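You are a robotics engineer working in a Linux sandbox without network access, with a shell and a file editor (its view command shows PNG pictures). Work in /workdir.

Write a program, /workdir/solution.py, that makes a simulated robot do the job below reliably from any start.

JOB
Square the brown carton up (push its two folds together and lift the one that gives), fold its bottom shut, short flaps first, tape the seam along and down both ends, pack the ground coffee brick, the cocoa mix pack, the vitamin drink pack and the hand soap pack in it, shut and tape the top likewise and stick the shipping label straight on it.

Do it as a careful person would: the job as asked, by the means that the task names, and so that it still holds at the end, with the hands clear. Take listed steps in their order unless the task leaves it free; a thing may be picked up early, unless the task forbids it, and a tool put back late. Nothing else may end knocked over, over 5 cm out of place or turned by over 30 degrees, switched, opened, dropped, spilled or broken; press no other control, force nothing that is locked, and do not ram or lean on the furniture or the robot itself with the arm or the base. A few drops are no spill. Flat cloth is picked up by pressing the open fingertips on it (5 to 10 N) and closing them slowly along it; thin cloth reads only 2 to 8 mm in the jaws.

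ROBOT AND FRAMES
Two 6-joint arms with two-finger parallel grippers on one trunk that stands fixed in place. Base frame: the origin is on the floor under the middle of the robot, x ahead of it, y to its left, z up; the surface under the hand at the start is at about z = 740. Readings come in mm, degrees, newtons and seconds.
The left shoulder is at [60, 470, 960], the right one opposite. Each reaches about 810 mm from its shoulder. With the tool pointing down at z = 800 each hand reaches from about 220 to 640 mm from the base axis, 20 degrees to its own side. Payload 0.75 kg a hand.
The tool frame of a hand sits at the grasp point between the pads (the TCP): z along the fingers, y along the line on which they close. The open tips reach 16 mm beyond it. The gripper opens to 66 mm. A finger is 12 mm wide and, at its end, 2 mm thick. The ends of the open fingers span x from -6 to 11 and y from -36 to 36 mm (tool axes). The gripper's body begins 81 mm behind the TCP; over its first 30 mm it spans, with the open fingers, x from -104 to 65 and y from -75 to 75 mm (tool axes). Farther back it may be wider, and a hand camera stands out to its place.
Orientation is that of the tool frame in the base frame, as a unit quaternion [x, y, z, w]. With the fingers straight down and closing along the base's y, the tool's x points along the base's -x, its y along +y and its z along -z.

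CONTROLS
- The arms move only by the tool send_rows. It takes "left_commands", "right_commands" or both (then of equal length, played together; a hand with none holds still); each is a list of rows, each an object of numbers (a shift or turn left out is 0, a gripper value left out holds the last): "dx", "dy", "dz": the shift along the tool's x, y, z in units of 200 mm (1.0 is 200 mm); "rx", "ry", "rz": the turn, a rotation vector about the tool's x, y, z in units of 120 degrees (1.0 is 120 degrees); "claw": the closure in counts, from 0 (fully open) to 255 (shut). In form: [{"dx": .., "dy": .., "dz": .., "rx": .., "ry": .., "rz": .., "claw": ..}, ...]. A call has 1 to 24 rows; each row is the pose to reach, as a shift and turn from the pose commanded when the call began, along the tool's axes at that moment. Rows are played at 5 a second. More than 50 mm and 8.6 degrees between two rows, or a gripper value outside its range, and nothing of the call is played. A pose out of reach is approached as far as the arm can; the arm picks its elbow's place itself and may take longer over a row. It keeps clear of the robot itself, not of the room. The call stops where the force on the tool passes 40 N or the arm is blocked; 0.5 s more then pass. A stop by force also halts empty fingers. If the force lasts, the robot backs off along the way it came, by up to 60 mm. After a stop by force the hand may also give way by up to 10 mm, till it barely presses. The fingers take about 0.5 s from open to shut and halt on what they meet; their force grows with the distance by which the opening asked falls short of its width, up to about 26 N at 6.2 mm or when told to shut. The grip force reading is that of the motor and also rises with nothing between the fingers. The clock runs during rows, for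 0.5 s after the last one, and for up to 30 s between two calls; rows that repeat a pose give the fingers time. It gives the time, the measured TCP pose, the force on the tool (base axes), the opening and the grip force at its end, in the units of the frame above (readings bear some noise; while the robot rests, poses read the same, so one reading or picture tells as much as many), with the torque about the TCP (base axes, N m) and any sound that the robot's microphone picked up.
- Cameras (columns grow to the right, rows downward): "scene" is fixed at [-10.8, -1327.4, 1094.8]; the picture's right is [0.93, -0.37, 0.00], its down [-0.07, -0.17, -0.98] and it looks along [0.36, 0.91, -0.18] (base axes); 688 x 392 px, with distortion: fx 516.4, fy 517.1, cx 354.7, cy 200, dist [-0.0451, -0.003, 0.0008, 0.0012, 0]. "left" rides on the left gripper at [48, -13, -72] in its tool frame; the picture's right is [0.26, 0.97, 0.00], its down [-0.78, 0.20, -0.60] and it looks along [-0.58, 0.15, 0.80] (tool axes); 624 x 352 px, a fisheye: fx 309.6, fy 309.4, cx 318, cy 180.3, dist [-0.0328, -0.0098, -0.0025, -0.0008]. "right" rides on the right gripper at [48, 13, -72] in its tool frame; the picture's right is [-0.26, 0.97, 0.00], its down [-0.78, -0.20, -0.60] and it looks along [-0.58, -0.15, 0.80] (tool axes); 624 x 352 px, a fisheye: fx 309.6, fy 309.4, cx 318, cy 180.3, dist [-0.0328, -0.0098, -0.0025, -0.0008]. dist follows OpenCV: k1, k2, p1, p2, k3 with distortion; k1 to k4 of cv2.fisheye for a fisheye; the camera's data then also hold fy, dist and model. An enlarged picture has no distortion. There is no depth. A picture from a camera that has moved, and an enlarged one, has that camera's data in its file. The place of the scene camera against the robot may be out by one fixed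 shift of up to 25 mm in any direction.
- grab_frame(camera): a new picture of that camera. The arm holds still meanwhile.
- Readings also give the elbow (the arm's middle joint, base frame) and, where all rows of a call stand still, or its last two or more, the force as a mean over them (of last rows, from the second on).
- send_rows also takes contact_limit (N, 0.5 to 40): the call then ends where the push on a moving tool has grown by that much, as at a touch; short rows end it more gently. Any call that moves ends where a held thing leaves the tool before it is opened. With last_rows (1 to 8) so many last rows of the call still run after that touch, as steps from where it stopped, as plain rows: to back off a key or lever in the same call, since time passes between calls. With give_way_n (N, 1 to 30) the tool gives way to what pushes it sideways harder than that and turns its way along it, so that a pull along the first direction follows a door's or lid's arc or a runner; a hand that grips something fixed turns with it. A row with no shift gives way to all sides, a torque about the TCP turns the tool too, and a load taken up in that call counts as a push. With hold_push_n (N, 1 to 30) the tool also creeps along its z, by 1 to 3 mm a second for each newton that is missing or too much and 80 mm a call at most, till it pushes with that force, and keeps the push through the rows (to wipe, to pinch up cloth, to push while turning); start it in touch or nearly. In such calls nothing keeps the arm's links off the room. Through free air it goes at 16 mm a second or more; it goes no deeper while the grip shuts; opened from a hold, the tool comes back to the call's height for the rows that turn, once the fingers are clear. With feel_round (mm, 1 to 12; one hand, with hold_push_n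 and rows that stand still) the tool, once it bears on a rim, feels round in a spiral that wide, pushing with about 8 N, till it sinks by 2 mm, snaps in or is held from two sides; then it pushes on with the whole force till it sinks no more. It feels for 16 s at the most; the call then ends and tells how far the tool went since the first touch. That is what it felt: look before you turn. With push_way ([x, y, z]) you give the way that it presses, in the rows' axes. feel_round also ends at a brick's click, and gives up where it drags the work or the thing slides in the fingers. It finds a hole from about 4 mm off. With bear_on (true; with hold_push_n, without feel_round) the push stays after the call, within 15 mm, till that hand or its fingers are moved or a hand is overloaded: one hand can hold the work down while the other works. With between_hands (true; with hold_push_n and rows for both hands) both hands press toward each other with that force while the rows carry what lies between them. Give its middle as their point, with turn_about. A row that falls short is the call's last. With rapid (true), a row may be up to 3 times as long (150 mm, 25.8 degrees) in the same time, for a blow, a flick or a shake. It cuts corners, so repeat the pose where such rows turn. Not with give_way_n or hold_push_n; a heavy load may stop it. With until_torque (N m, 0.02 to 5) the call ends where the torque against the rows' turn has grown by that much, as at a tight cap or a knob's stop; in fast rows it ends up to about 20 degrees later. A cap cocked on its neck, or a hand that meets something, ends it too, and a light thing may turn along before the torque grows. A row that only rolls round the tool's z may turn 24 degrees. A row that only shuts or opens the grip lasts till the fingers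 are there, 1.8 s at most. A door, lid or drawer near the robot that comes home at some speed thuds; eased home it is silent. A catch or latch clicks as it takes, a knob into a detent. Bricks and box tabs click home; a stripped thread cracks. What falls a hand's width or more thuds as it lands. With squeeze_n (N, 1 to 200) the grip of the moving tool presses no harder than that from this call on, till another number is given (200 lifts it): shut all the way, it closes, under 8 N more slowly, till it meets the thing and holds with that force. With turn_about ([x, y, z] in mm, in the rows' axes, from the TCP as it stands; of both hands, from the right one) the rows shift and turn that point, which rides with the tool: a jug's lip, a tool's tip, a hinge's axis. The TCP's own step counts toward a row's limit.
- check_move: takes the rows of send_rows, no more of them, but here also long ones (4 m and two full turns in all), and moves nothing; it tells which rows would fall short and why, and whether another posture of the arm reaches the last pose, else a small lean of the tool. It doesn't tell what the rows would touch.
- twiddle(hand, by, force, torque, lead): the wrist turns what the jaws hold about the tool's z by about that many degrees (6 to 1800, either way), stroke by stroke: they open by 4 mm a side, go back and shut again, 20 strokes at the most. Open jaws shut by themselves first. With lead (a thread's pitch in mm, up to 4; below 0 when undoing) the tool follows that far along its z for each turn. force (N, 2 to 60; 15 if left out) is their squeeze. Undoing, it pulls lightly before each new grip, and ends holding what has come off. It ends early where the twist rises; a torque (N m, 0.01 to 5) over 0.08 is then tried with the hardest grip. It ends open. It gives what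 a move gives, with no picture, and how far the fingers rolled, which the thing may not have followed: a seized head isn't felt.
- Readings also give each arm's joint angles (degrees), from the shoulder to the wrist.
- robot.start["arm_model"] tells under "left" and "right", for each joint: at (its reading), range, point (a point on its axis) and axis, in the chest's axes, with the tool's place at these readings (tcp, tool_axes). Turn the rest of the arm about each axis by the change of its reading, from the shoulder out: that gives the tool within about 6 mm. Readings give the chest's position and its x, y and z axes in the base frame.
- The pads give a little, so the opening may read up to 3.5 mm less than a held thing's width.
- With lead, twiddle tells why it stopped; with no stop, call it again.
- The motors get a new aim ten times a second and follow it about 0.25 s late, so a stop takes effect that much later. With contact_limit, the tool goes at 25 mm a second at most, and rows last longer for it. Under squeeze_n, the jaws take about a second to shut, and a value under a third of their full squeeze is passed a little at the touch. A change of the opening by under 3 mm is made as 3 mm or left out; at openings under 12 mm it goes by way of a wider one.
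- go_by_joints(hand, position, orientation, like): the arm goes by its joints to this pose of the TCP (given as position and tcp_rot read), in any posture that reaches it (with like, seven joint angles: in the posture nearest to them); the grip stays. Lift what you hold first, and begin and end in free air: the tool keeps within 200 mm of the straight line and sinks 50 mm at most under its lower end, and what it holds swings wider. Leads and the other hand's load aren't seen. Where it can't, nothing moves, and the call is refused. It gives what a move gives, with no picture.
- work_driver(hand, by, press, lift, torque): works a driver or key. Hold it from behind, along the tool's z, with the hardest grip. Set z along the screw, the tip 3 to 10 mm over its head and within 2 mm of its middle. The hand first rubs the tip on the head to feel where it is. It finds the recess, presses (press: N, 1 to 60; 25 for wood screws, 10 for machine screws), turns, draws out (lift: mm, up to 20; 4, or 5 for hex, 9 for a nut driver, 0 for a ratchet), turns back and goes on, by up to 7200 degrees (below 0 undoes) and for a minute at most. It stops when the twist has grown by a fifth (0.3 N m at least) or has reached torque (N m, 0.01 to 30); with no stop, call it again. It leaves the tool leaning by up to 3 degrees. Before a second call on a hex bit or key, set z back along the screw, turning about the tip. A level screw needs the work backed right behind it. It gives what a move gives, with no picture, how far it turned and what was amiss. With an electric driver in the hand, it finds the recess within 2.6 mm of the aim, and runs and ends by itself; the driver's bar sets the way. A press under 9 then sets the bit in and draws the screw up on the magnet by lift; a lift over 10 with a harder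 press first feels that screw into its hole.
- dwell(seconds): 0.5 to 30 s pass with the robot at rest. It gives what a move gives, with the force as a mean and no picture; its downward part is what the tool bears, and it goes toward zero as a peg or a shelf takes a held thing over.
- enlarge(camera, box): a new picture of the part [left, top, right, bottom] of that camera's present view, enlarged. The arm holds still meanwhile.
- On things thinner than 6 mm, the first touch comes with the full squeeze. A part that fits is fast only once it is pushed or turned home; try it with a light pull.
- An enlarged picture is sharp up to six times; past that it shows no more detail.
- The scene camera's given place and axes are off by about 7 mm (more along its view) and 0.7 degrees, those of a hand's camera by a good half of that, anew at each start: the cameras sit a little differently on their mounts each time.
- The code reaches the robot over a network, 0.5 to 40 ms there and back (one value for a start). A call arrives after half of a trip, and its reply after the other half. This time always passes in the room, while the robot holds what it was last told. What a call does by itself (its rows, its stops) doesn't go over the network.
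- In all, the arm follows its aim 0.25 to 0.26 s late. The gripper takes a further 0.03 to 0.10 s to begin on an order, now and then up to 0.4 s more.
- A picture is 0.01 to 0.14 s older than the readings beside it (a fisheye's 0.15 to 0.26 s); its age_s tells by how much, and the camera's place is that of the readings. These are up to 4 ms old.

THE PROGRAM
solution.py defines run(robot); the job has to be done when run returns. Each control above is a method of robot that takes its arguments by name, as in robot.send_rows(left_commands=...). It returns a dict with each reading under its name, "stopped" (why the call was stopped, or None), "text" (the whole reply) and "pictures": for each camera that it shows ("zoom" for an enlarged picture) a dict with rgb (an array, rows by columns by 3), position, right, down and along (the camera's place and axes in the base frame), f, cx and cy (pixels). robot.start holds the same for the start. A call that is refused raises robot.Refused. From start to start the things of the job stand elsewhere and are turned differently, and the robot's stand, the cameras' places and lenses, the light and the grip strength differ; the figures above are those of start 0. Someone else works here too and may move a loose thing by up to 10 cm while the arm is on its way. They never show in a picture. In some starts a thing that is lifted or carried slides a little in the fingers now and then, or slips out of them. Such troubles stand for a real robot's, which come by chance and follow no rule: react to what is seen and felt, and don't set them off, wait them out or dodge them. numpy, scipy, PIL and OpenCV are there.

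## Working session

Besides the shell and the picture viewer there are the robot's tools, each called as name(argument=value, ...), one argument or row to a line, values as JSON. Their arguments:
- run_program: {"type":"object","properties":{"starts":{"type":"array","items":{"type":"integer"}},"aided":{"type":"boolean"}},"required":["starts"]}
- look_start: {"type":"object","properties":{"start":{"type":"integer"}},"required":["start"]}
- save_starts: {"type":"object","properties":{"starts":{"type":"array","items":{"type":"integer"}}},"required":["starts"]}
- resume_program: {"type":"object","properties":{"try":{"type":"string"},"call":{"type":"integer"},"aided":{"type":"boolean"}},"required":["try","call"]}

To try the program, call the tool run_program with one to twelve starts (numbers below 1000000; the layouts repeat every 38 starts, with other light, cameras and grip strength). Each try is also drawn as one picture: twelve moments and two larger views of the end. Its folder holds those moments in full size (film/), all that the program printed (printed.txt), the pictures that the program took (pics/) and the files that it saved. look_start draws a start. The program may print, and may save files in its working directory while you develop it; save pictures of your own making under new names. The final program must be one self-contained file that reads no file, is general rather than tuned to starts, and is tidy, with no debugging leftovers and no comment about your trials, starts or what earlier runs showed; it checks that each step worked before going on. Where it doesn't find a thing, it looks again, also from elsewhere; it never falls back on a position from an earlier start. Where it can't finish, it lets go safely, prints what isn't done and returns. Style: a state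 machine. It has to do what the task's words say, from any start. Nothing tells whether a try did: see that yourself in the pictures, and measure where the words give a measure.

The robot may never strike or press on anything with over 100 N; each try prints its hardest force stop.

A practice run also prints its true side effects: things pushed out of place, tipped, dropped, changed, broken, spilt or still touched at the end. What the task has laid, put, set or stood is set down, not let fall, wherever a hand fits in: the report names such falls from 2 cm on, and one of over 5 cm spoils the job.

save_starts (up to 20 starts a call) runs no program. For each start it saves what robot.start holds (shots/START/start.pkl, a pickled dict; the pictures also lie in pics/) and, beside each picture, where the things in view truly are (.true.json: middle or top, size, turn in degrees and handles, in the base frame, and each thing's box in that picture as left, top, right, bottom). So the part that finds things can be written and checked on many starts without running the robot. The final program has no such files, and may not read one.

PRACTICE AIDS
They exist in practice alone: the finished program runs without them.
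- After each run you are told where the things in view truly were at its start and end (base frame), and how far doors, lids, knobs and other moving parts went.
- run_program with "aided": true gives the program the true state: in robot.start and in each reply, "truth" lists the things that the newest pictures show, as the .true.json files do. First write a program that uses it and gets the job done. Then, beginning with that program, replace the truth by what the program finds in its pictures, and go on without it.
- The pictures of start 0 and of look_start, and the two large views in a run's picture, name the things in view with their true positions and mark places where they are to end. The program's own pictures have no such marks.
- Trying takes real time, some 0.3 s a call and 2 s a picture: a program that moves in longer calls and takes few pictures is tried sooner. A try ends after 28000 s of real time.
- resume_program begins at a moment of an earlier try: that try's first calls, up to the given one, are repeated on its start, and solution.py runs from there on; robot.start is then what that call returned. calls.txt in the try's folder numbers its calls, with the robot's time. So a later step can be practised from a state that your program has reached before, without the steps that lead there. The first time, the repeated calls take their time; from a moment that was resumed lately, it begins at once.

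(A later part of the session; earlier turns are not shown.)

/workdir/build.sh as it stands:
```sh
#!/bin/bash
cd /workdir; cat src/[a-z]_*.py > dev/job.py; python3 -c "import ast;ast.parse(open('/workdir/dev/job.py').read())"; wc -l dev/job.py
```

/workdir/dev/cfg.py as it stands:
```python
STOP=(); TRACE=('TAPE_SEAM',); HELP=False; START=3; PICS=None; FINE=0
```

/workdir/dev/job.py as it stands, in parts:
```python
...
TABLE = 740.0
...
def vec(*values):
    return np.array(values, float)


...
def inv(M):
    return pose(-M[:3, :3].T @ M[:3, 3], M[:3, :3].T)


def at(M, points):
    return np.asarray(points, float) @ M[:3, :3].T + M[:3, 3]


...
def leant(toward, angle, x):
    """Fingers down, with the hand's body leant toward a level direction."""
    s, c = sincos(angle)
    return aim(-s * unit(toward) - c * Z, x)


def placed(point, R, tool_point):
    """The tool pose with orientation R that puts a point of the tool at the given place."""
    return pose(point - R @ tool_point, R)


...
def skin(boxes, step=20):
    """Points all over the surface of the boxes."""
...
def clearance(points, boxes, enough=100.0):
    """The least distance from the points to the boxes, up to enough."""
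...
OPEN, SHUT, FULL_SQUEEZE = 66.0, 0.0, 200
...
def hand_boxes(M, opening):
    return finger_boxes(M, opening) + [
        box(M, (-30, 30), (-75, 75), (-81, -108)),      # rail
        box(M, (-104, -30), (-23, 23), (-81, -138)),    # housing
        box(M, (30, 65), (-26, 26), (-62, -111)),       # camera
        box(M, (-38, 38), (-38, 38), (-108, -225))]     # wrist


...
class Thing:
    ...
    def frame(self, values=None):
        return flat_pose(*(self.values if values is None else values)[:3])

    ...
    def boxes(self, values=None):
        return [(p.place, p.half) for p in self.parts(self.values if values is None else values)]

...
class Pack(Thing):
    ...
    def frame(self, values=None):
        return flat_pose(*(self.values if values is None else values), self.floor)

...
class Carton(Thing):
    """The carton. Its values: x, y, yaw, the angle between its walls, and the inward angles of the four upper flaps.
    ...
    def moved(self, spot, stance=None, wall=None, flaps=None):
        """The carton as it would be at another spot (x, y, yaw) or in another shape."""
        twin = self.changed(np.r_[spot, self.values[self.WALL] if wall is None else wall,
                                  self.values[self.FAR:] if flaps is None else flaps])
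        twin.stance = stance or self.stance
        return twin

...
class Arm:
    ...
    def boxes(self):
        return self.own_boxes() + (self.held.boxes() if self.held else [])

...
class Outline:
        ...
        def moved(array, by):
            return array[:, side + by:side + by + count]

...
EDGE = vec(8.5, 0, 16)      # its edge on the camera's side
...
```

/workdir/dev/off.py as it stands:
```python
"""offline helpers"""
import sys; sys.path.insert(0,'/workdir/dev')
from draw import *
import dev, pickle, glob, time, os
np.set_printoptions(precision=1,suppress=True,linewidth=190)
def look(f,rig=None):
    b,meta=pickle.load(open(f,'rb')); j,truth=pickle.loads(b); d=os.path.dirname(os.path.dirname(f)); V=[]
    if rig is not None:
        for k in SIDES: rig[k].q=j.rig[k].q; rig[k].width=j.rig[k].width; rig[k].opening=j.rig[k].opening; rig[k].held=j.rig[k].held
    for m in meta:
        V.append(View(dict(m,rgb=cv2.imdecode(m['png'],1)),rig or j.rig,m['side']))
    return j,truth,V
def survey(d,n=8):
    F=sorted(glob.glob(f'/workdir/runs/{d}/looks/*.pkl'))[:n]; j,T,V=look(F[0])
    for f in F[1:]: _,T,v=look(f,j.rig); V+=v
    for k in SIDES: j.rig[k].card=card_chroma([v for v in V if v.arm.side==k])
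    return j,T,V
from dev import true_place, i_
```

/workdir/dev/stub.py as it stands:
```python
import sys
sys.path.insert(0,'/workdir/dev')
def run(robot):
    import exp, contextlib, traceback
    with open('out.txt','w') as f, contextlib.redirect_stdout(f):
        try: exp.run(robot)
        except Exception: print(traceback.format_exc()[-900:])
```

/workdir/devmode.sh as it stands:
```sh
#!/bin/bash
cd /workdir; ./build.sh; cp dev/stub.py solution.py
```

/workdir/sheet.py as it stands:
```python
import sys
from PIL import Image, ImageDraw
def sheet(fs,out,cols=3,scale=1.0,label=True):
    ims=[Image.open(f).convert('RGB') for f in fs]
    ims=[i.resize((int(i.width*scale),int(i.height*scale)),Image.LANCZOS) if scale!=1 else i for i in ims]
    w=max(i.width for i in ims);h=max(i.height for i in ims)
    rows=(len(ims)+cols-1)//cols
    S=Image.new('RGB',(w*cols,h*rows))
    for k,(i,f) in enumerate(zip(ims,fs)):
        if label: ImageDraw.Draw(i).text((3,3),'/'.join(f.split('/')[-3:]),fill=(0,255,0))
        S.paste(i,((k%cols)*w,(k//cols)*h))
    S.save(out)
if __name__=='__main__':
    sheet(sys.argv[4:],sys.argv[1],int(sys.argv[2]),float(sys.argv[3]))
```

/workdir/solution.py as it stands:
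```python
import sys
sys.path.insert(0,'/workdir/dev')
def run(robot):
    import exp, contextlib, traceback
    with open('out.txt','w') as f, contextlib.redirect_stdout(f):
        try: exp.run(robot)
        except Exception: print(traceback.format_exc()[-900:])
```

```bash
cd /workdir && grep -v "see \|insp" runs/116_start40/out.txt | awk '/^401 /,/^445 /' | grep -v " l\[" | cut -c1-110 | head -24; grep -v "see \|insp" runs/116_start40/out.txt | awk '/t=1[0-9]* TAPE_SEAM/,/PUT_GUN/' | grep -v " l\[" | tail -18| cut -c1-110; grep -n "grip_force" -m3 -r runs/116_start40/printed.txt
```

```text
401 t=703 TAPE_SEAM
  404 roller [284,-147,85] true [292,-199,60] tilt 81 lag [165,-332,-81] w21.8 box [2,12,7,66]
  405 roller [138,-33,74] true [150,-30,68] tilt 90 lag [55,-47,35] w21.8 box [2,12,7,66]
  406 roller [136,5,29] true [141,15,24] tilt 78 lag [1,5,-3] w21.8 box [2,12,7,66]
   slide 7 3
  409 roller [136,5,29] true [139,15,24] tilt 79 lag [1,5,-3] w21.8 box [2,12,7,66]
  410 roller [138,0,31] true [141,8,26] tilt 79 lag [2,0,-1] w21.8 box [2,12,7,66]
   aim -38.0
  413 roller [135,1,35] true [134,-26,27] tilt 80 lag [0,0,3] w21.8 box [2,12,7,66]
   aim -1.0
  416 roller [147,-2,-46] true [145,-31,-53] tilt 85 lag [1,-2,3] w21.8 box [2,12,7,66]
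  417 roller [143,0,-51] true [141,-30,-58] tilt 86 lag [-1,0,-3] w21.8 box [2,12,7,66]
  418 roller [100,-1,-47] true [126,-28,-60] tilt 84 lag [3,-1,2] w24.4 box [2,12,7,66]
  419 roller [99,0,-9] true [123,-28,-23] tilt 86 lag [4,0,-1] w24.4 box [2,12,7,66]
  420 roller [110,5,33] true [109,-25,22] tilt 83 lag [-5,4,-3] w21.8 box [3,12,7,66]
  421 roller [103,1,34] true [102,-28,23] tilt 82 lag [0,3,-2] w21.8 box [3,12,7,66]
  422 roller [104,0,35] true [103,-29,25] tilt 82 lag [0,0,-1] w21.8 box [3,12,7,66]
   aim 5.0
  425 roller [103,-2,29] true [101,-25,19] tilt 82 lag [1,0,-1] w21.8 box [3,12,7,66]
  426 roller [104,0,24] true [102,-23,13] tilt 82 lag [0,0,0] w21.8 box [3,12,7,66]
  427 roller [104,1,24] true [104,-23,13] tilt 81 lag [0,-1,6] w21.8 box [3,12,7,66]
  428 roller [62,-2,12] true [59,-20,13] tilt 81 lag [-2,-1,2] w21.8 box [3,12,7,66]
   ! 433 heard: rip, rip
  433 roller [-120,-1,6] true [-120,2,5] tilt 69 lag [-3,0,-2] w21.8 box [3,12,7,66]
   ! 989 heard: rip
  989 roller [64,0,13] true [63,-3,13] tilt 82 lag [0,0,3] w21.8 box [1,-3,0,92]
   ! 994 heard: rip, rip, rip
  994 roller [-107,0,13] true [-107,-4,12] tilt 67 lag [3,0,4] w21.8 box [2,-3,0,92]
  995 roller [-130,-2,6] true [-131,-2,5] tilt 67 lag [1,0,-2] w21.8 box [2,-4,0,92]
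  996 roller [-135,-1,-2] true [-136,-4,-3] tilt 41 lag [3,0,2] w21.8 box [2,-4,0,92]
   ! 997 heard: rip
  997 roller [-112,-2,0] true [-126,-5,-14] tilt 44 lag [6,1,2] w23.3 box [2,-4,0,92]
  998 roller [-134,-1,-7] true [-148,-4,-21] tilt 43 lag [3,0,3] w23.3 box [2,-4,0,92]
   ! 999 heard: rip
  999 roller [-104,-3,-4] true [-126,-19,-24] tilt 44 lag [8,1,1] w23.9 box [2,-4,0,92]
   ! 1000 heard: snap, rip, snap
  1000 roller [-105,-2,-37] true [-129,-30,-55] tilt 44 lag [8,1,4] w23.7 box [2,-4,0,92]
  1001 roller [-102,-3,1] true [-129,-29,-18] tilt 44 lag [10,1,0] w23.9 box [3,-4,0,92]
  1002 roller [-103,-3,-37] true [-131,-36,-56] tilt 44 lag [9,1,3] w23.9 box [3,-4,0,92]
  1003 roller [-111,0,-44] true [-144,-33,-53] tilt 65 lag [6,1,3] w23.9 box [3,-4,0,92]
  1004 roller [-146,0,80] true [-173,-26,68] tilt 57 lag [3,1,-1] w23.5 box [3,-4,0,92]
1006 t=1764 PUT_GUN_BACK
```

```bash
cd /workdir && grep  "insp\|TAPE_SEAM" runs/116_start40/out.txt | awk '$1>270 && $1<680' | cut -c1-110; echo; grep -v "see " runs/116_start42/out.txt | awk '/^631 /,/^712 /' | grep -v " l\[" | cut -c1-110; for f in runs/116_*/out.txt; do grep -A1 "TAPE_SEAM$" $f | grep -o "box.*" | tr '\n' ' '; grep -B40 "TAPE_SEAM$" $f | grep insp | grep "90,90,90,90" | grep -o "err.*" | cut -d, -f1-3 | tr '\n' ' '; echo; done
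```

```text
  286 insp 0.63 uptur [345,-104,-12,87,90,90,90,90] err [-3,2,0,-1,0,0,0,0] 
301 t=531 TAPE_SEAM
  364 insp 0.69 uptur [346,-101,-12,87,90,90,90,90] err [-3,2,0,-1,0,0,0,0] 
  386 insp 0.61 uptur [344,-111,-12,87,90,90,90,90] err [-3,2,0,0,0,0,0,0] 
401 t=703 TAPE_SEAM
  464 insp 0.74 uptur [347,-104,-12,87,90,90,90,90] err [-3,2,0,0,0,0,0,0] 
  486 insp 0.61 uptur [346,-114,-12,87,90,90,90,90] err [-2,2,0,0,0,0,0,0] 
502 t=878 TAPE_SEAM
  565 insp 0.67 uptur [348,-107,-13,87,90,90,90,90] err [-3,2,-1,0,0,0,0,0] 
  587 insp 0.67 uptur [347,-118,-12,87,90,90,90,90] err [-2,1,0,-1,0,0,0,0] 
603 t=1053 TAPE_SEAM
  668 insp 0.77 uptur [349,-110,-13,87,90,90,90,90] err [-1,2,0,0,0,0,0,0] 

631 t=1110 TAPE_SEAM
  634 roller [142,-77,216] true [166,-74,205] tilt 106 lag [62,-256,53] w21.8 box [1,2,0,92]
  635 roller [108,-36,298] true [112,-10,309] tilt 64 lag [-64,-105,254] w21.8 box [1,1,0,92]
  636 roller [135,4,39] true [137,30,37] tilt 79 lag [-1,2,7] w21.8 box [1,1,0,92]
   slide 5 -6
  639 roller [134,3,38] true [136,33,37] tilt 79 lag [-1,2,6] w21.8 box [1,1,0,92]
  640 roller [135,-1,30] true [135,27,29] tilt 80 lag [0,-1,-2] w21.8 box [1,1,0,92]
   aim -26.0
  643 roller [136,-1,30] true [137,4,28] tilt 80 lag [1,-1,-2] w21.8 box [1,1,0,92]
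   aim -1.0
  646 roller [146,-2,-50] true [148,-1,-53] tilt 85 lag [2,-2,-2] w21.8 box [1,1,0,92]
  647 roller [144,-1,-52] true [145,2,-54] tilt 85 lag [-1,0,-4] w21.8 box [1,1,0,92]
  648 roller [144,-1,-52] true [144,2,-53] tilt 85 lag [-1,0,-4] w21.8 box [1,1,0,92]
  649 roller [144,0,-50] true [144,3,-52] tilt 85 lag [-1,1,-2] w21.8 box [1,1,0,92]
   ! 650 heard: rip
  650 roller [104,0,-42] true [125,3,-49] tilt 85 lag [4,-3,7] w23.5 box [1,1,0,92]
   ! 651 heard: rip
  651 roller [103,-1,-7] true [126,3,-14] tilt 85 lag [5,-2,2] w23.2 box [1,1,0,92]
  652 roller [110,4,36] true [114,6,32] tilt 82 lag [-5,2,1] w21.8 box [1,1,0,92]
  653 roller [105,1,36] true [106,3,32] tilt 82 lag [1,0,0] w21.8 box [1,1,0,92]
   aim 0.0
  656 roller [104,1,31] true [107,2,26] tilt 81 lag [1,0,1] w21.8 box [1,1,0,92]
  657 roller [104,1,27] true [106,4,22] tilt 81 lag [0,0,3] w21.8 box [1,1,0,92]
  658 roller [104,2,22] true [106,4,18] tilt 81 lag [0,0,5] w21.8 box [1,1,0,92]
  659 roller [61,-2,7] true [62,0,12] tilt 81 lag [-1,0,-3] w21.8 box [1,1,0,92]
   ! 660 heard: snap, rip
   ! 664 heard: rip, rip, rip
  664 roller [-111,-2,13] true [-109,0,13] tilt 67 lag [1,-3,4] w21.8 box [1,1,0,92]
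  665 roller [-134,-2,8] true [-134,0,7] tilt 67 lag [-2,-1,0] w21.8 box [1,1,0,92]
  666 roller [-139,-1,-2] true [-139,1,-2] tilt 42 lag [1,0,4] w21.8 box [1,1,0,92]
  667 roller [-120,3,4] true [-121,1,3] tilt 38 lag [-3,1,6] w22.1 box [1,1,0,92]
  668 roller [-138,-1,-8] true [-139,-3,-9] tilt 35 lag [1,0,4] w21.8 box [1,1,0,92]
   ! 669 heard: rip
  669 roller [-112,-4,-6] true [-124,-5,-16] tilt 38 lag [3,-1,1] w23.0 box [1,1,0,92]
   ! 670 heard: rip, rip, snap, rip
  670 roller [-111,-4,-40] true [-126,-6,-52] tilt 39 lag [5,-2,3] w23.0 box [1,1,0,92]
   ! 671 heard: snap, rip, rip
  671 roller [-110,-4,-2] true [-125,-5,-14] tilt 39 lag [6,-1,-1] w23.2 box [1,1,0,92]
   ! 672 heard: rip, snap, rip
  672 roller [-110,-5,-40] true [-126,-4,-54] tilt 40 lag [6,-2,3] w23.2 box [1,1,0,92]
   ! 673 heard: snap
  673 roller [-113,-2,-45] true [-132,-3,-52] tilt 62 lag [4,0,2] w23.2 box [1,1,0,92]
  674 roller [-148,0,81] true [-158,2,77] tilt 53 lag [2,0,1] w22.4 box [1,1,0,92]
676 t=1193 PUT_GUN_BACK
   slide 5 -9
689 t=1216 CHECK_TAPE
  695 insp 0.82 uprig [362,-62,-17,92,90,90,90,90] err [0,-2,0,0,0,0,0,0] 
   gains [58 57 57]
   gains [62 60 61]
   gains [14 16 28 38 45 47 48 50 51 50  0  1]
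   gains [32 35 42 43 38 35 32 31 28 26  0  1]
The tape has a gap at the seam
   lag span [-3.  4.  4.]
712 t=1255 FETCH_GUN
box [4,-2,0,66] box [2,12,7,66] box [2,13,7,66] box [0,10,5,66] box [0,-2,0,92] err [-3,2,0 err [-3,2,0 err [-3,2,0 err [-3,2,0 err [-2,2,0 err [-3,2,-1 err [-2,1,0 err [-1,2,0 
box [-3,3,0,66] box [0,2,0,92] err [1,-3,1 err [0,-3,0 
box [1,2,0,66] box [1,2,0,92] box [0,2,0,92] err [-1,-2,0 err [-1,-2,0 err [0,-2,0 err [-1,-2,0 
box [-4,2,0,66] box [-3,2,0,92] err [2,-4,0 err [2,-3,0 
box [-4,0,0,66] box [-4,0,0,92] err [5,0,0 err [5,-1,0 
box [6,0,0,66] box [2,-1,0,92] err [-5,1,0 err [-4,1,0 

box [-2,2,1,66] box [-1,1,1,92] err [0,-2,-1 err [2,-3,0 
```

```bash
cd /workdir && awk '/^116 /,0' runs/116_start47/out.txt | cut -c1-200 | grep -v "see carton" | head -30; sed -n 117,146p runs/116_start47/calls.txt | tr '\n' ';'; echo; awk '/^668 /,/^703 /' runs/116_start44/out.txt | cut -c1-170; cat an/tc.py; sed -n '/^def fixed_fold_stop/,/^def quarter/p' src/e_ways.py
```

```text
116 t=207 SQUARE_UP
   ! 138 stopped in row 3 (left hand): the force on the tool passed its limit at 40 N (the readings are from after the stop); the commanded
SQUARE_UP: stopped in row 3 (left hand): the force on the tool passed its limit at 40 N (the readings are from after the stop); the commanded pose is now the measured one
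138 t=240 RECOVER
145 t=253 CHECK_SQUARE
  151 insp 0.86 tube [337,-29,-84,34,0,0,0,0] err [-131,11,-7,0,0,0,0,0] 
151 t=260 SQUARE_UP
171 t=299 CHECK_SQUARE
  177 insp 0.82 tube [328,78,-85,67,0,0,0,0] err [-140,118,-8,3,0,0,0,0] 
177 t=306 SQUARE_UP
SQUARE_UP: the right arm cannot reach [329.  72. 865.]
178 t=314 RECOVER
185 t=327 CHECK_SQUARE
  191 insp 0.82 tube [328,80,-85,66,0,0,0,0] err [-140,120,-8,2,0,0,0,0] 
191 t=335 SQUARE_UP
SQUARE_UP: the right arm cannot reach [328.  74. 865.]
192 t=340 RECOVER
199 t=354 CHECK_SQUARE
  205 insp 0.84 tube [327,78,-85,67,0,0,0,0] err [-141,118,-8,3,0,0,0,0] 
205 t=362 SQUARE_UP
SQUARE_UP: the right arm cannot reach [328.  73. 865.]
206 t=367 RECOVER
213 t=381 CHECK_SQUARE
  219 insp 0.86 tube [327,80,-85,66,0,0,0,0] err [-141,120,-8,2,0,0,0,0] 
219 t=388 SQUARE_UP
SQUARE_UP: the right arm cannot reach [328.  74. 865.]
220 t=394 GIVE_UP
Not done: squaring the carton up, taping the bottom, packing the ground coffee brick, packing the cocoa mix pack, packing the vitamin drink pack, packing the hand soap pack, taping the top, sticking t
117 212.5 s send_rows;118 217.3 s send_rows;119 218.3 s send_rows;120 219.0 s send_rows;121 219.8 s send_rows;122 220.7 s send_rows;123 222.0 s send_rows;124 223.0 s send_rows;125 223.9 s send_rows;126 224.8 s send_rows;127 225.8 s send_rows;128 226.7 s send_rows;129 227.9 s send_rows;130 229.4 s send_rows;131 230.8 s send_rows;132 232.4 s send_rows;133 233.7 s send_rows;134 235.1 s send_rows;135 236.2 s send_rows;136 237.4 s send_rows;137 238.7 s send_rows;138 239.9 s send_rows;139 241.0 s send_rows;140 242.2 s send_rows;141 244.3 s send_rows;142 245.1 s go_by_joints;143 245.9 s go_by_joints;144 249.9 s send_rows;145 253.1 s send_rows;146 255.5 s send_rows;
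668 t=1174 TAPE_SEAM
  671 roller [263,-94,126] true [290,-92,105] tilt 109 lag [184,-269,-32] w21.8 box [-3,2,0,92]
   ! 672 stopped in row 15 (right hand): the held thing left the tool; the commanded pose is now the measured one
  672 roller [143,-51,94] true [220,-113,109] tilt 121 lag [0,0,0] w0.0 box [-3,2,0,92]
TAPE_SEAM: stopped in row 15 (right hand): the held thing left the tool; the commanded pose is now the measured one
672 t=1185 RECOVER
679 t=1197 PUT_GUN_BACK
PUT_GUN_BACK: the tape gun is not to be seen
697 t=1219 RECOVER
703 t=1227 PUT_GUN_BACK
import sys; sys.path.insert(0,'/workdir/dev')
from off import *
ims=[]
for a in sys.argv[2:]:
    r,n=a.split('@'); j,T,V=look(f'runs/{r}/looks/{int(n):04d}.pkl'); im=V[0].rgb.astype(np.uint8).copy(); cv2.putText(im,a,(5,15),0,.5,(0,255,0)); ims.append(im)
sheet(ims,int(sys.argv[1]))
def fixed_fold_stop(carton, wall, gap=0):
    """The left fingers at the fold that stays on the table; they lean out of the rising wall's way."""
    lean, height = (np.interp(wall, (45, 62, 75, 90), values) for values in ((20, 27, 35, 44), (3, 5, 14, 28)))
    along = -Carton.LENGTH / 2 - gap + np.interp(wall, (62, 90), (0, -4))
    return carton.frame() @ placed(vec(along, 0, height), leant(-X, lean, X), EDGE)


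def rising_fold_push(carton, wall, gap=0):
    """The right fingers in the fold that gives; toward the end they lean over it."""
    s, c = sincos(wall)
    point = vec(Carton.LENGTH / 2 + Carton.WIDTH * c + gap, 0,
                Carton.BOARD + Carton.WIDTH * s - np.interp(wall, (2, 25), (2.3, 3)))
    return carton.frame() @ placed(point, leant(X, np.interp(wall, (35, 62, 75, 90), (19, 3, -12, -22)), -X), EDGE)


def flap_pinch(carton, flap, angle, jaws, point, R):
    """A hand's pose on a flap at an angle, with the jaws set for a flap at another; point and R are in the flap's frame."""
    return pose(at(carton.flap(flap, angle), point), carton.flap(flap, jaws)[:3, :3] @ R)


def quarter_turn_way(carton, standing, lean, rise):
```

View /workdir/runs/116_start47/film.png

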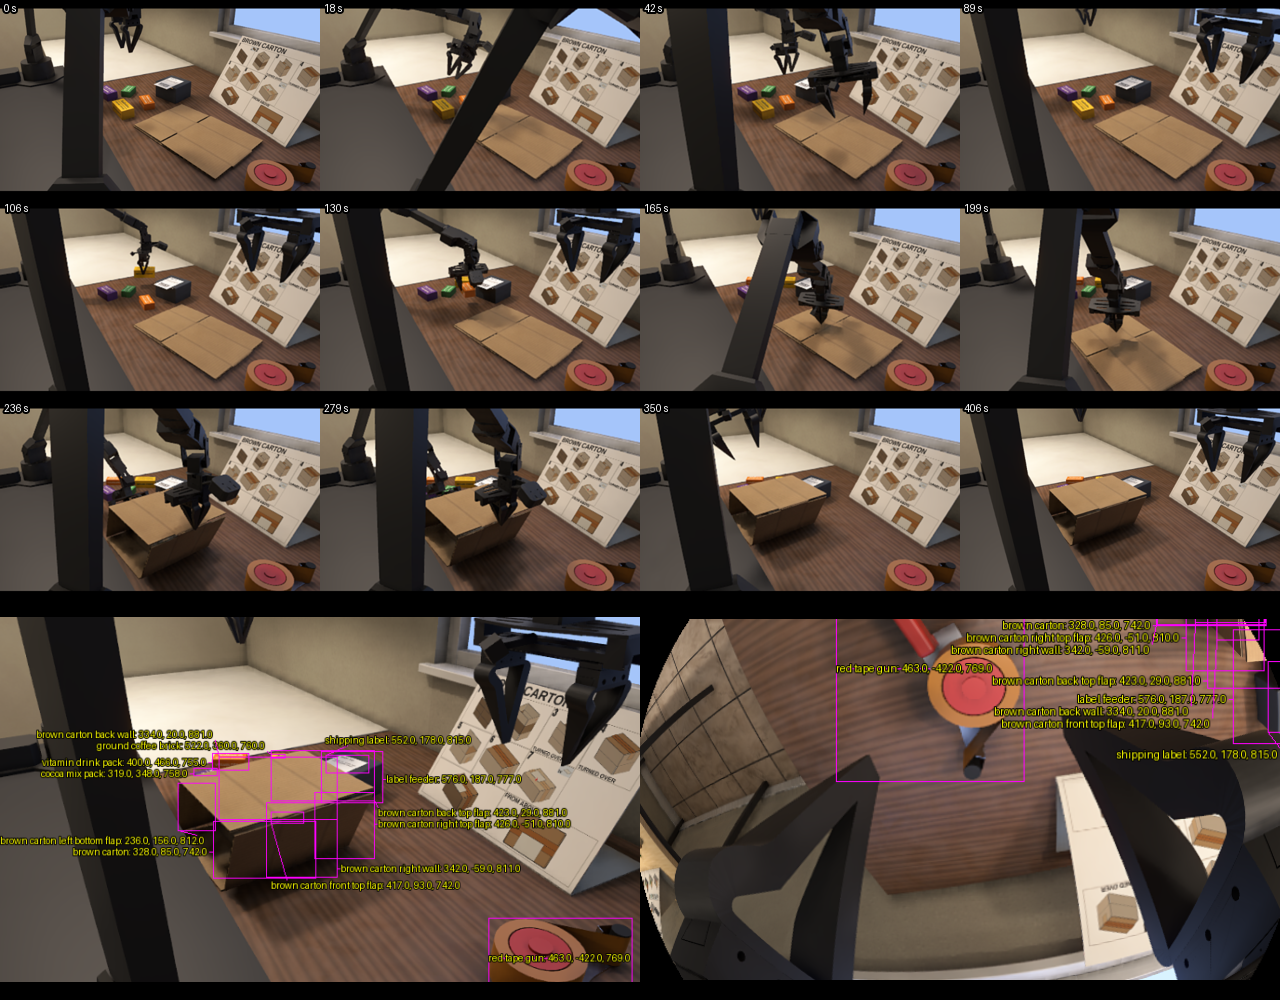

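```bash
cd /workdir && echo "STOP=('STAND_UP','RECOVER'); TRACE=('SQUARE_UP',); HELP=False; START=9; PICS=None; FINE=0" > dev/cfg.py; python3 an/tc.py 2 116_start44@682 116_start44@685 116_start44@688 116_start44@691
```

```text
(no output)
```

resume_program(
  try="116_start47",
  call=116,
  aided=true,
)

```text
start 47: the program ran to its end; ended at 260 s after 33 calls; force stops 0; side effects: none; picture: runs/117_start47/film.png
truly, at the start (base frame, mm): brown carton middle [468.0, -40.0, 742.0], turned -77.0 degrees; ground coffee brick middle [324.0, 148.0, 760.0], turned -87.0 degrees; brown carton inside top [425.0, -50.0, 818.0], turned -77.0 degrees; cocoa mix pack middle [317.0, 331.0, 758.0], turned 101.0 degrees; vitamin drink pack middle [435.0, 164.0, 755.0], turned -99.0 degrees; hand soap pack middle [412.0, 307.0, 755.0], turned -136.0 degrees; shipping label middle [552.0, 178.0, 815.0], turned -72.0 degrees; brown carton left bottom flap middle [378.0, -25.0, 748.0], turned to 0.0 degrees (shut 90.0, open 0.0); brown carton front bottom flap middle [381.0, -60.0, 742.0], turned to 0.0 degrees (shut 90.0, open 0.0); brown carton left wall middle [460.0, -6.0, 748.0], turned to 2.0 degrees (shut 90.0, open 0.0); label feeder middle [576.0, 187.0, 777.0], turned -72.0 degrees; brown carton back bottom flap middle [415.0, -206.0, 751.0], turned to 0.0 degrees (shut 90.0, open 0.0); brown carton right bottom flap middle [426.0, -239.0, 744.0], turned to -0.0 degrees (shut 90.0, open 0.0); brown carton left top flap middle [543.0, 13.0, 748.0], turned to 0.0 degrees (shut 90.0, open 0.0); brown carton back wall middle [501.0, -186.0, 751.0], turned to 178.0 degrees (shut 90.0, open 0.0); brown carton front top flap middle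 [555.0, -21.0, 742.0], turned to 0.0 degrees (shut 90.0, open 0.0)
truly, at the end (base frame, mm): brown carton middle [346.0, -94.0, 742.0], turned -84.0 degrees; ground coffee brick middle [522.0, 360.0, 760.0], turned -30.0 degrees; brown carton inside top [302.0, -99.0, 818.0], turned -84.0 degrees; cocoa mix pack middle [317.0, 331.0, 758.0], turned 101.0 degrees; vitamin drink pack middle [400.0, 466.0, 755.0], turned -29.0 degrees; hand soap pack middle [412.0, 307.0, 755.0], turned -136.0 degrees; shipping label middle [552.0, 178.0, 815.0], turned -72.0 degrees; brown carton back bottom flap middle [261.0, -134.0, 892.0], turned to 0.0 degrees (shut 90.0, open 0.0); brown carton back wall middle [349.0, -125.0, 892.0], turned to 102.1 degrees (shut 90.0, open 0.0); brown carton right bottom flap middle [275.0, -230.0, 816.0], turned to -0.0 degrees (shut 90.0, open 0.0); brown carton back top flap middle [438.0, -116.0, 892.0], turned to 0.0 degrees (shut 90.0, open 0.0); brown carton right wall middle [359.0, -221.0, 817.0], turned to 77.9 degrees (shut 90.0, open 0.0); brown carton left bottom flap middle [252.0, -7.0, 817.0], turned to 0.0 degrees (shut 90.0, open 0.0); brown carton right top flap middle [444.0, -212.0, 816.0], turned to -0.0 degrees (shut 90.0, open 0.0); brown carton left wall middle [336.0, 1.0, 817.0], turned to 77.9 degrees (shut 90.0, open 0.0); brown carton front bottom flap middle [258.0, -103.0, 742.0], turned to 0.1 degrees (shut 90.0, open 0.0)
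truly, parts that move: brown carton left bottom flap turns from 90 (shut) to 0 (open) degrees: 0 at the start, 0 to 0 on the way, 0 at the end; brown carton front bottom flap turns from 90 (shut) to 0 (open) degrees: 0 at the start, 0 to 0.1 on the way, 0.1 at the end; brown carton left wall turns from 90 (shut) to 0 (open) degrees: 2 at the start, 2 to 135 on the way, 77.9 at the end; brown carton back bottom flap turns from 90 (shut) to 0 (open) degrees: 0 at the start, 0 to 0 on the way, 0 at the end; brown carton right bottom flap turns from 90 (shut) to 0 (open) degrees: -0 at the start, -0 to -0 on the way, -0 at the end; brown carton left top flap turns from 90 (shut) to 0 (open) degrees: 0 at the start, 0 to 0 on the way, 0 at the end; brown carton back wall turns from 90 (shut) to 0 (open) degrees: 178 at the start, 45 to 178 on the way, 102.1 at the end; brown carton front top flap turns from 90 (shut) to 0 (open) degrees: 0 at the start, 0 to 0.1 on the way, 0.1 at the end
```

View /workdir/pics/s.png

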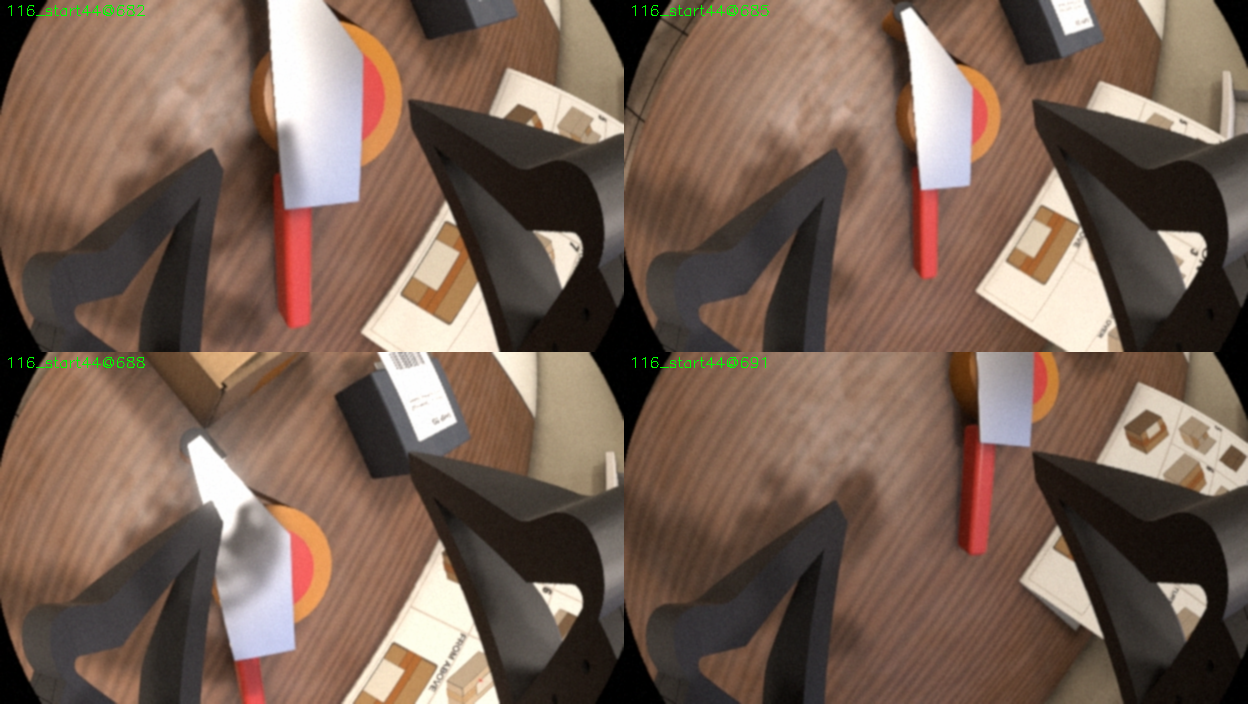

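```bash
cd /workdir && cat runs/117_start47/out.txt | grep -v "see carton" | cut -c1-175; python3 an/sum.py 110_start16 6
```

```text
0.6 from /workdir/runs/116_start47/ck/0116_SQUARE_UP_t207.pkl
116 t=207 SQUARE_UP
  117 l[-133,-1,28] lag[1,-1,-2] F[1,1,1] w0  T[347,-90,742] yaw -84 tilt 0 lW2
  118 r[288,1,34] lag[4,1,0] F[1,0,2] w0  T[347,-90,742] yaw -84 tilt 0 lW2
  119 l[-129,-1,5] lag[0,-1,-2] F[-4,-2,2] w0 r[280,1,10] lag[2,1,-1] F[0,1,2] w0  T[347,-90,742] yaw -84 tilt 0 lW2
  120 l[-126,0,6] lag[2,0,-1] F[3,3,-2] w0 r[278,1,9] lag[0,1,-2] F[0,3,-2] w0  T[347,-90,742] yaw -84 tilt 0 lW2
  121 l[-131,0,5] lag[-3,0,-2] F[4,3,-4] w0  T[347,-90,742] yaw -84 tilt 0 lW2
  122 l[-129,1,8] lag[-1,1,1] F[0,1,-3] w0 r[277,1,9] lag[-1,1,-1] F[0,3,-3] w0  T[347,-90,742] yaw -84 tilt 0 lW2
  123 l[-127,0,0] lag[-3,0,0] F[-5,-2,2] w0 r[274,-2,1] lag[0,-1,2] F[6,-9,16] w0  T[347,-90,742] yaw -84 tilt 0 lW2
  124 r[271,-1,4] lag[-2,-1,0] F[0,1,-2] w0  T[347,-90,742] yaw -84 tilt 0 lW2
  125 l[-123,0,0] lag[-5,1,0] F[-11,-4,9] w0 r[267,0,5] lag[-1,0,1] F[0,1,-2] w0  T[347,-90,742] yaw -84 tilt 0 lW2
  126 l[-120,0,0] lag[-2,0,0] F[-16,-2,6] w0 r[266,1,6] lag[-2,1,1] F[10,1,-2] w0  T[347,-89,742] yaw -84 tilt 0 lW2
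  127 l[-119,1,1] lag[-1,1,1] F[-26,-4,5] w0 r[266,1,6] lag[-2,1,2] F[20,3,-3] w0  T[347,-89,742] yaw -84 tilt 0 lW2
  128 l[-119,1,0] lag[-1,1,0] F[-24,-4,4] w0 r[265,0,18] lag[-2,0,2] F[18,2,-2] w0  T[347,-90,742] yaw -84 tilt 0 lW7
  129 l[-118,1,0] lag[0,1,0] F[-21,-3,5] w0 r[263,-1,37] lag[0,0,2] F[14,-1,-1] w0  T[347,-91,742] yaw -84 tilt 0 lW14
  130 l[-117,1,0] lag[1,1,0] F[-16,-3,6] w0 r[254,3,65] lag[0,3,3] F[11,-1,0] w0  T[347,-92,742] yaw -84 tilt 0 lW25
  131 l[-117,1,0] lag[1,1,0] F[-15,-2,6] w0 r[241,4,89] lag[0,4,5] F[10,-1,1] w0  T[348,-92,742] yaw -84 tilt 0 lW36
  132 l[-117,1,1] lag[1,1,1] F[-9,0,7] w0 r[223,4,111] lag[-1,4,6] F[7,-1,2] w0  T[348,-93,742] yaw -84 tilt 0 lW47
  133 l[-118,0,1] lag[0,0,0] F[1,3,-2] w0 r[204,3,126] lag[-2,3,5] F[4,0,-1] w0  T[347,-92,743] yaw -84 tilt 0 lW56
  134 l[-118,0,1] lag[0,0,0] F[1,2,-5] w0 r[190,3,135] lag[1,3,3] F[8,-6,8] w0  T[347,-92,743] yaw -84 tilt 1 lW63
  135 l[-118,-1,4] lag[0,-1,-2] F[1,3,-6] w0 r[172,4,145] lag[0,3,4] F[7,-4,8] w0  T[347,-92,745] yaw -84 tilt 2 lW71
  136 l[-118,-1,8] lag[1,-1,-1] F[1,3,-5] w0 r[155,4,151] lag[-2,3,4] F[6,-2,10] w0  T[347,-92,747] yaw -84 tilt 3 lW79
  137 l[-117,-1,16] lag[2,-1,-1] F[4,1,-5] w0 r[133,3,156] lag[-3,3,4] F[5,-2,9] w0  T[347,-92,751] yaw -84 tilt 5 lW90
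  138 l[-120,1,21] lag[1,1,-1] F[-1,2,-4] w0 r[113,3,157] lag[-4,3,3] F[5,-2,10] w0  T[347,-92,742] yaw -84 tilt 0 lW93
  139 l[-154,0,23] lag[1,0,0] F[3,2,-3] w0 r[96,3,155] lag[-6,3,2] F[3,-1,12] w0  T[347,-92,742] yaw -84 tilt 0 lW100
  140 l[-470,128,316] lag[1,-2,2] F[0,1,-2] w0  T[347,-93,742] yaw -84 tilt 0 lW100
  141 r[7,4,114] lag[-1,3,8] F[12,-6,19] w0  T[347,-86,742] yaw -84 tilt 0 lW135
  142 r[114,0,157] lag[-4,0,3] F[-4,2,4] w0  T[345,-94,742] yaw -84 tilt 0 lW93
  143 r[159,1,201] lag[-2,1,3] F[0,0,-1] w0  T[346,-94,742] yaw -84 tilt 0 lW93
143 t=252 CHECK_SQUARE
  149 insp 0.77 tube [346,-105,-84,82,0,0,0,0] err [0,-11,0,5,0,0,0,0] 
149 t=260 STAND_UP
== 110_start16 calls 660 t 1111 make_room4 slide_car4 square_up2 fold_shor3 tape_seam1 turn_over1 fetch_pac8 recover4
  [167 t=277 CHECK_SQUARE]
  173 insp 0.91 tube [356,-104,-96,2,0,0,0,0] err [-26,-44,8,0,0,0,0,0]
  [529 t=926 CHECK_PACKS]
  535 insp 0.75 uprig [347,45,-8,92,-2,-2,91,-34] err [0,1,0,-1,-2,-2,123,-3]
  [539 t=939 FETCH_PACK]
  542 see cocoa  BAD 0/0 by [0,0,0] err[1,-7,2]
```

```bash
cd /workdir && sed -n '/^def finger_boxes/,/^def [a-gi-z]/p' src/*.py | head -40; grep -n "^EDGE\|^END\|^TIP\|EDGE =" src/*.py; sed -n '/^def squaring_ways/,/^def [a-z]/p' src/g_plan.py; cat > an/lf.py <<'EOF'
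import sys; sys.path.insert(0,'/workdir/dev')
from job import *
c=Carton()
for w in (62,75,83,90,96):
    c2=c.moved(vec(340,-100,-90),'tube',w,[0]*4)
    o=''
    for lean,h,g in ((27,3,0),(31,3,0),(34,3,0),(36,3,0),(36,3,4),(38,3,4),(40,21,2),(44,28,4)):
        M=c2.frame()@placed(vec(-110-g,0,h),leant(-X,lean,X),EDGE)
        B=hand_boxes(M,SHUT); P=skin(B,6); P=P[at(inv(M),P)[:,2]<-35]
        o+=f' L{lean}h{h}g{g}: {P[:,2].min()-TABLE:.0f}/{clearance(P,c2.boxes(),40):.0f}'
    print(w,o)
EOF
python3 an/lf.py
```

```text
def finger_boxes(M, opening, spare=0.0):
    sections = (((16, 0), (-6, 11), 7), ((0, -20), (-12, 15), 15), ((-20, -40), (-17, 20), 28),
                ((-40, -81), (-22, 24), 35))
    return [box(M, (x[0] - spare, x[1] + spare), (s * (opening / 2 - spare), s * (opening / 2 + thick + spare)),
                (z[0] + spare, z[1])) for s in (-1, 1) for z, x, thick in sections]


def hand_boxes(M, opening):
    return finger_boxes(M, opening) + [
        box(M, (-30, 30), (-75, 75), (-81, -108)),      # rail
        box(M, (-104, -30), (-23, 23), (-81, -138)),    # housing
        box(M, (30, 65), (-26, 26), (-62, -111)),       # camera
        box(M, (-38, 38), (-38, 38), (-108, -225))]     # wrist


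# ---------------------------------------------------------------------------------------------
# The things
# ---------------------------------------------------------------------------------------------

# A part is a box. Its kind tells which outline a picture shows of it: "solid" (its silhouette),
# "sheet" (its broad face), "disc" (the circle on its top) or None; its tint names its colour.
Part = namedtuple("Part", "place half kind tint")


def part(M, x, y, z, kind=None, tint=None):
src/a_geometry.py:210:TIP = vec(2.5, 0, 16)
src/e_ways.py:7:END = vec(0, 0, 16)         # the end of the shut fingers, in the tool's frame
src/e_ways.py:8:EDGE = vec(8.5, 0, 16)      # its edge on the camera's side
src/i_job.py:42:END_UP = {"upturned": "bottom", "upright": "top"}
def squaring_ways(carton):
    return [(LEFT, fixed_fold_stop(carton, wall)) for wall in (2, 90)] + \
           [(RIGHT, rising_fold_push(carton, wall)) for wall in (2, 60, 100, 135)]


def closing_ways(carton):
62  L27h3g0: 38/28 L31h3g0: 28/34 L34h3g0: 21/36 L36h3g0: 15/39 L36h3g4: 15/40 L38h3g4: 10/40 L40h21g2: 23/40 L44h28g4: 20/40
75  L27h3g0: 38/6 L31h3g0: 28/13 L34h3g0: 21/18 L36h3g0: 15/21 L36h3g4: 15/25 L38h3g4: 10/28 L40h21g2: 23/34 L44h28g4: 20/40
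83  L27h3g0: 38/-2 L31h3g0: 28/-0 L34h3g0: 21/5 L36h3g0: 15/8 L36h3g4: 15/12 L38h3g4: 10/15 L40h21g2: 23/19 L44h28g4: 20/28
90  L27h3g0: 38/-1 L31h3g0: 28/-2 L34h3g0: 21/-2 L36h3g0: 15/-0 L36h3g4: 15/1 L38h3g4: 10/4 L40h21g2: 23/5 L44h28g4: 20/14
96  L27h3g0: 38/-2 L31h3g0: 28/-2 L34h3g0: 21/-1 L36h3g0: 15/-1 L36h3g4: 15/-2 L38h3g4: 10/-1 L40h21g2: 23/-2 L44h28g4: 20/1
```

```bash
cd /workdir && cat > dev/peek.py <<'EOF'
import pickle,cv2,numpy as np
def run(robot):
    s=robot.start
    for k in ('left_position','right_position','left_wrist_force','right_wrist_force'): print(k,s.get(k))
    r=robot.grab_frame(camera='scene')
    for t in r['truth']:
        if t['name'] in('brown carton','brown carton left wall'): print(t['name'],t['centre'],t.get('yaw'),t.get('tilt'),t.get('now'))
    for c in ('left','right'):
        cv2.imwrite(f'v_{c}.png',robot.grab_frame(camera=c)['pictures'][c]['rgb'][...,::-1])
    cv2.imwrite('v_zoom.png',robot.enlarge(camera='scene',box=[200,110,460,330])['pictures']['zoom']['rgb'][...,::-1])
EOF
cp dev/peek.py solution.py
```

```text
(no output)
```

resume_program(
  try="116_start47",
  call=137,
  aided=true,
)

```text
start 47: the program ran to its end; ended at 239 s after 4 calls; force stops 0; side effects: wj carton right is still touched; wj carton back is still touched; wj carton left is still touched; picture: runs/118_start47/film.png
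truly, at the start (base frame, mm): brown carton middle [468.0, -40.0, 742.0], turned -77.0 degrees; ground coffee brick middle [324.0, 148.0, 760.0], turned -87.0 degrees; brown carton inside top [425.0, -50.0, 818.0], turned -77.0 degrees; cocoa mix pack middle [317.0, 331.0, 758.0], turned 101.0 degrees; vitamin drink pack middle [435.0, 164.0, 755.0], turned -99.0 degrees; hand soap pack middle [412.0, 307.0, 755.0], turned -136.0 degrees; shipping label middle [552.0, 178.0, 815.0], turned -72.0 degrees; brown carton left bottom flap middle [378.0, -25.0, 748.0], turned to 0.0 degrees (shut 90.0, open 0.0); brown carton front bottom flap middle [381.0, -60.0, 742.0], turned to 0.0 degrees (shut 90.0, open 0.0); brown carton left wall middle [460.0, -6.0, 748.0], turned to 2.0 degrees (shut 90.0, open 0.0); label feeder middle [576.0, 187.0, 777.0], turned -72.0 degrees; brown carton back bottom flap middle [415.0, -206.0, 751.0], turned to 0.0 degrees (shut 90.0, open 0.0); brown carton right bottom flap middle [426.0, -239.0, 744.0], turned to -0.0 degrees (shut 90.0, open 0.0); brown carton left top flap middle [543.0, 13.0, 748.0], turned to 0.0 degrees (shut 90.0, open 0.0); brown carton back wall middle [501.0, -186.0, 751.0], turned to 178.0 degrees (shut 90.0, open 0.0); brown carton front top flap middle [555.0, -21.0, 742.0], turned to 0.0 degrees (shut 90.0, open 0.0)
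truly, at the end (base frame, mm): brown carton middle [346.0, -90.0, 750.0], turned -84.0 degrees; ground coffee brick middle [522.0, 360.0, 760.0], turned -30.0 degrees; cocoa mix pack middle [317.0, 331.0, 758.0], turned 101.0 degrees; vitamin drink pack middle [400.0, 466.0, 755.0], turned -29.0 degrees; hand soap pack middle [412.0, 307.0, 755.0], turned -136.0 degrees; brown carton left wall middle [334.0, 12.0, 835.0], turned to 87.8 degrees (shut 90.0, open 0.0); brown carton right wall middle [359.0, -210.0, 818.0], turned to 87.8 degrees (shut 90.0, open 0.0); brown carton left top flap middle [419.0, 21.0, 835.0], turned to 0.0 degrees (shut 90.0, open 0.0); brown carton left bottom flap middle [250.0, 2.0, 835.0], turned to 0.0 degrees (shut 90.0, open 0.0); brown carton back wall middle [348.0, -108.0, 903.0], turned to 92.2 degrees (shut 90.0, open 0.0); brown carton right top flap middle [444.0, -201.0, 818.0], turned to -0.0 degrees (shut 90.0, open 0.0); brown carton right bottom flap middle [275.0, -219.0, 818.0], turned to -0.0 degrees (shut 90.0, open 0.0); brown carton back top flap middle [436.0, -98.0, 903.0], turned to 0.0 degrees (shut 90.0, open 0.0); brown carton back bottom flap middle [259.0, -118.0, 903.0], turned to 0.0 degrees (shut 90.0, open 0.0); brown carton front top flap middle [434.0, -81.0, 750.0], turned to 0.1 degrees (shut 90.0, open 0.0); brown carton front bottom flap middle [258.0, -100.0, 750.0], turned to 0.1 degrees (shut 90.0, open 0.0)
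truly, parts that move: brown carton left bottom flap turns from 90 (shut) to 0 (open) degrees: 0 at the start, 0 to 0 on the way, 0 at the end; brown carton front bottom flap turns from 90 (shut) to 0 (open) degrees: 0 at the start, 0 to 0.1 on the way, 0.1 at the end; brown carton left wall turns from 90 (shut) to 0 (open) degrees: 2 at the start, 2 to 87.8 on the way, 87.8 at the end; brown carton back bottom flap turns from 90 (shut) to 0 (open) degrees: 0 at the start, 0 to 0 on the way, 0 at the end; brown carton right bottom flap turns from 90 (shut) to 0 (open) degrees: -0 at the start, -0 to -0 on the way, -0 at the end; brown carton left top flap turns from 90 (shut) to 0 (open) degrees: 0 at the start, 0 to 0 on the way, 0 at the end; brown carton back wall turns from 90 (shut) to 0 (open) degrees: 178 at the start, 92.2 to 178 on the way, 92.2 at the end; brown carton front top flap turns from 90 (shut) to 0 (open) degrees: 0 at the start, 0 to 0.1 on the way, 0.1 at the end
left_position [330.8, 36.6, 765.3]
right_position [359.1, -220.6, 909.5]
left_wrist_force [2.5, -1.7, -4.8]
right_wrist_force [-2.6, -5.5, 7.1]
brown carton [346.0, -90.0, 750.0] -84.0 4 None
brown carton left wall [334.0, 12.0, 835.0] None None 87.8
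```

```bash
cd /workdir && ./devmode.sh >/dev/null; cd runs/118_start47 && python3 ../../sheet.py ../../pics/s.png 2 1 v_zoom.png v_left.png v_right.png
```

```text
(no output)
```

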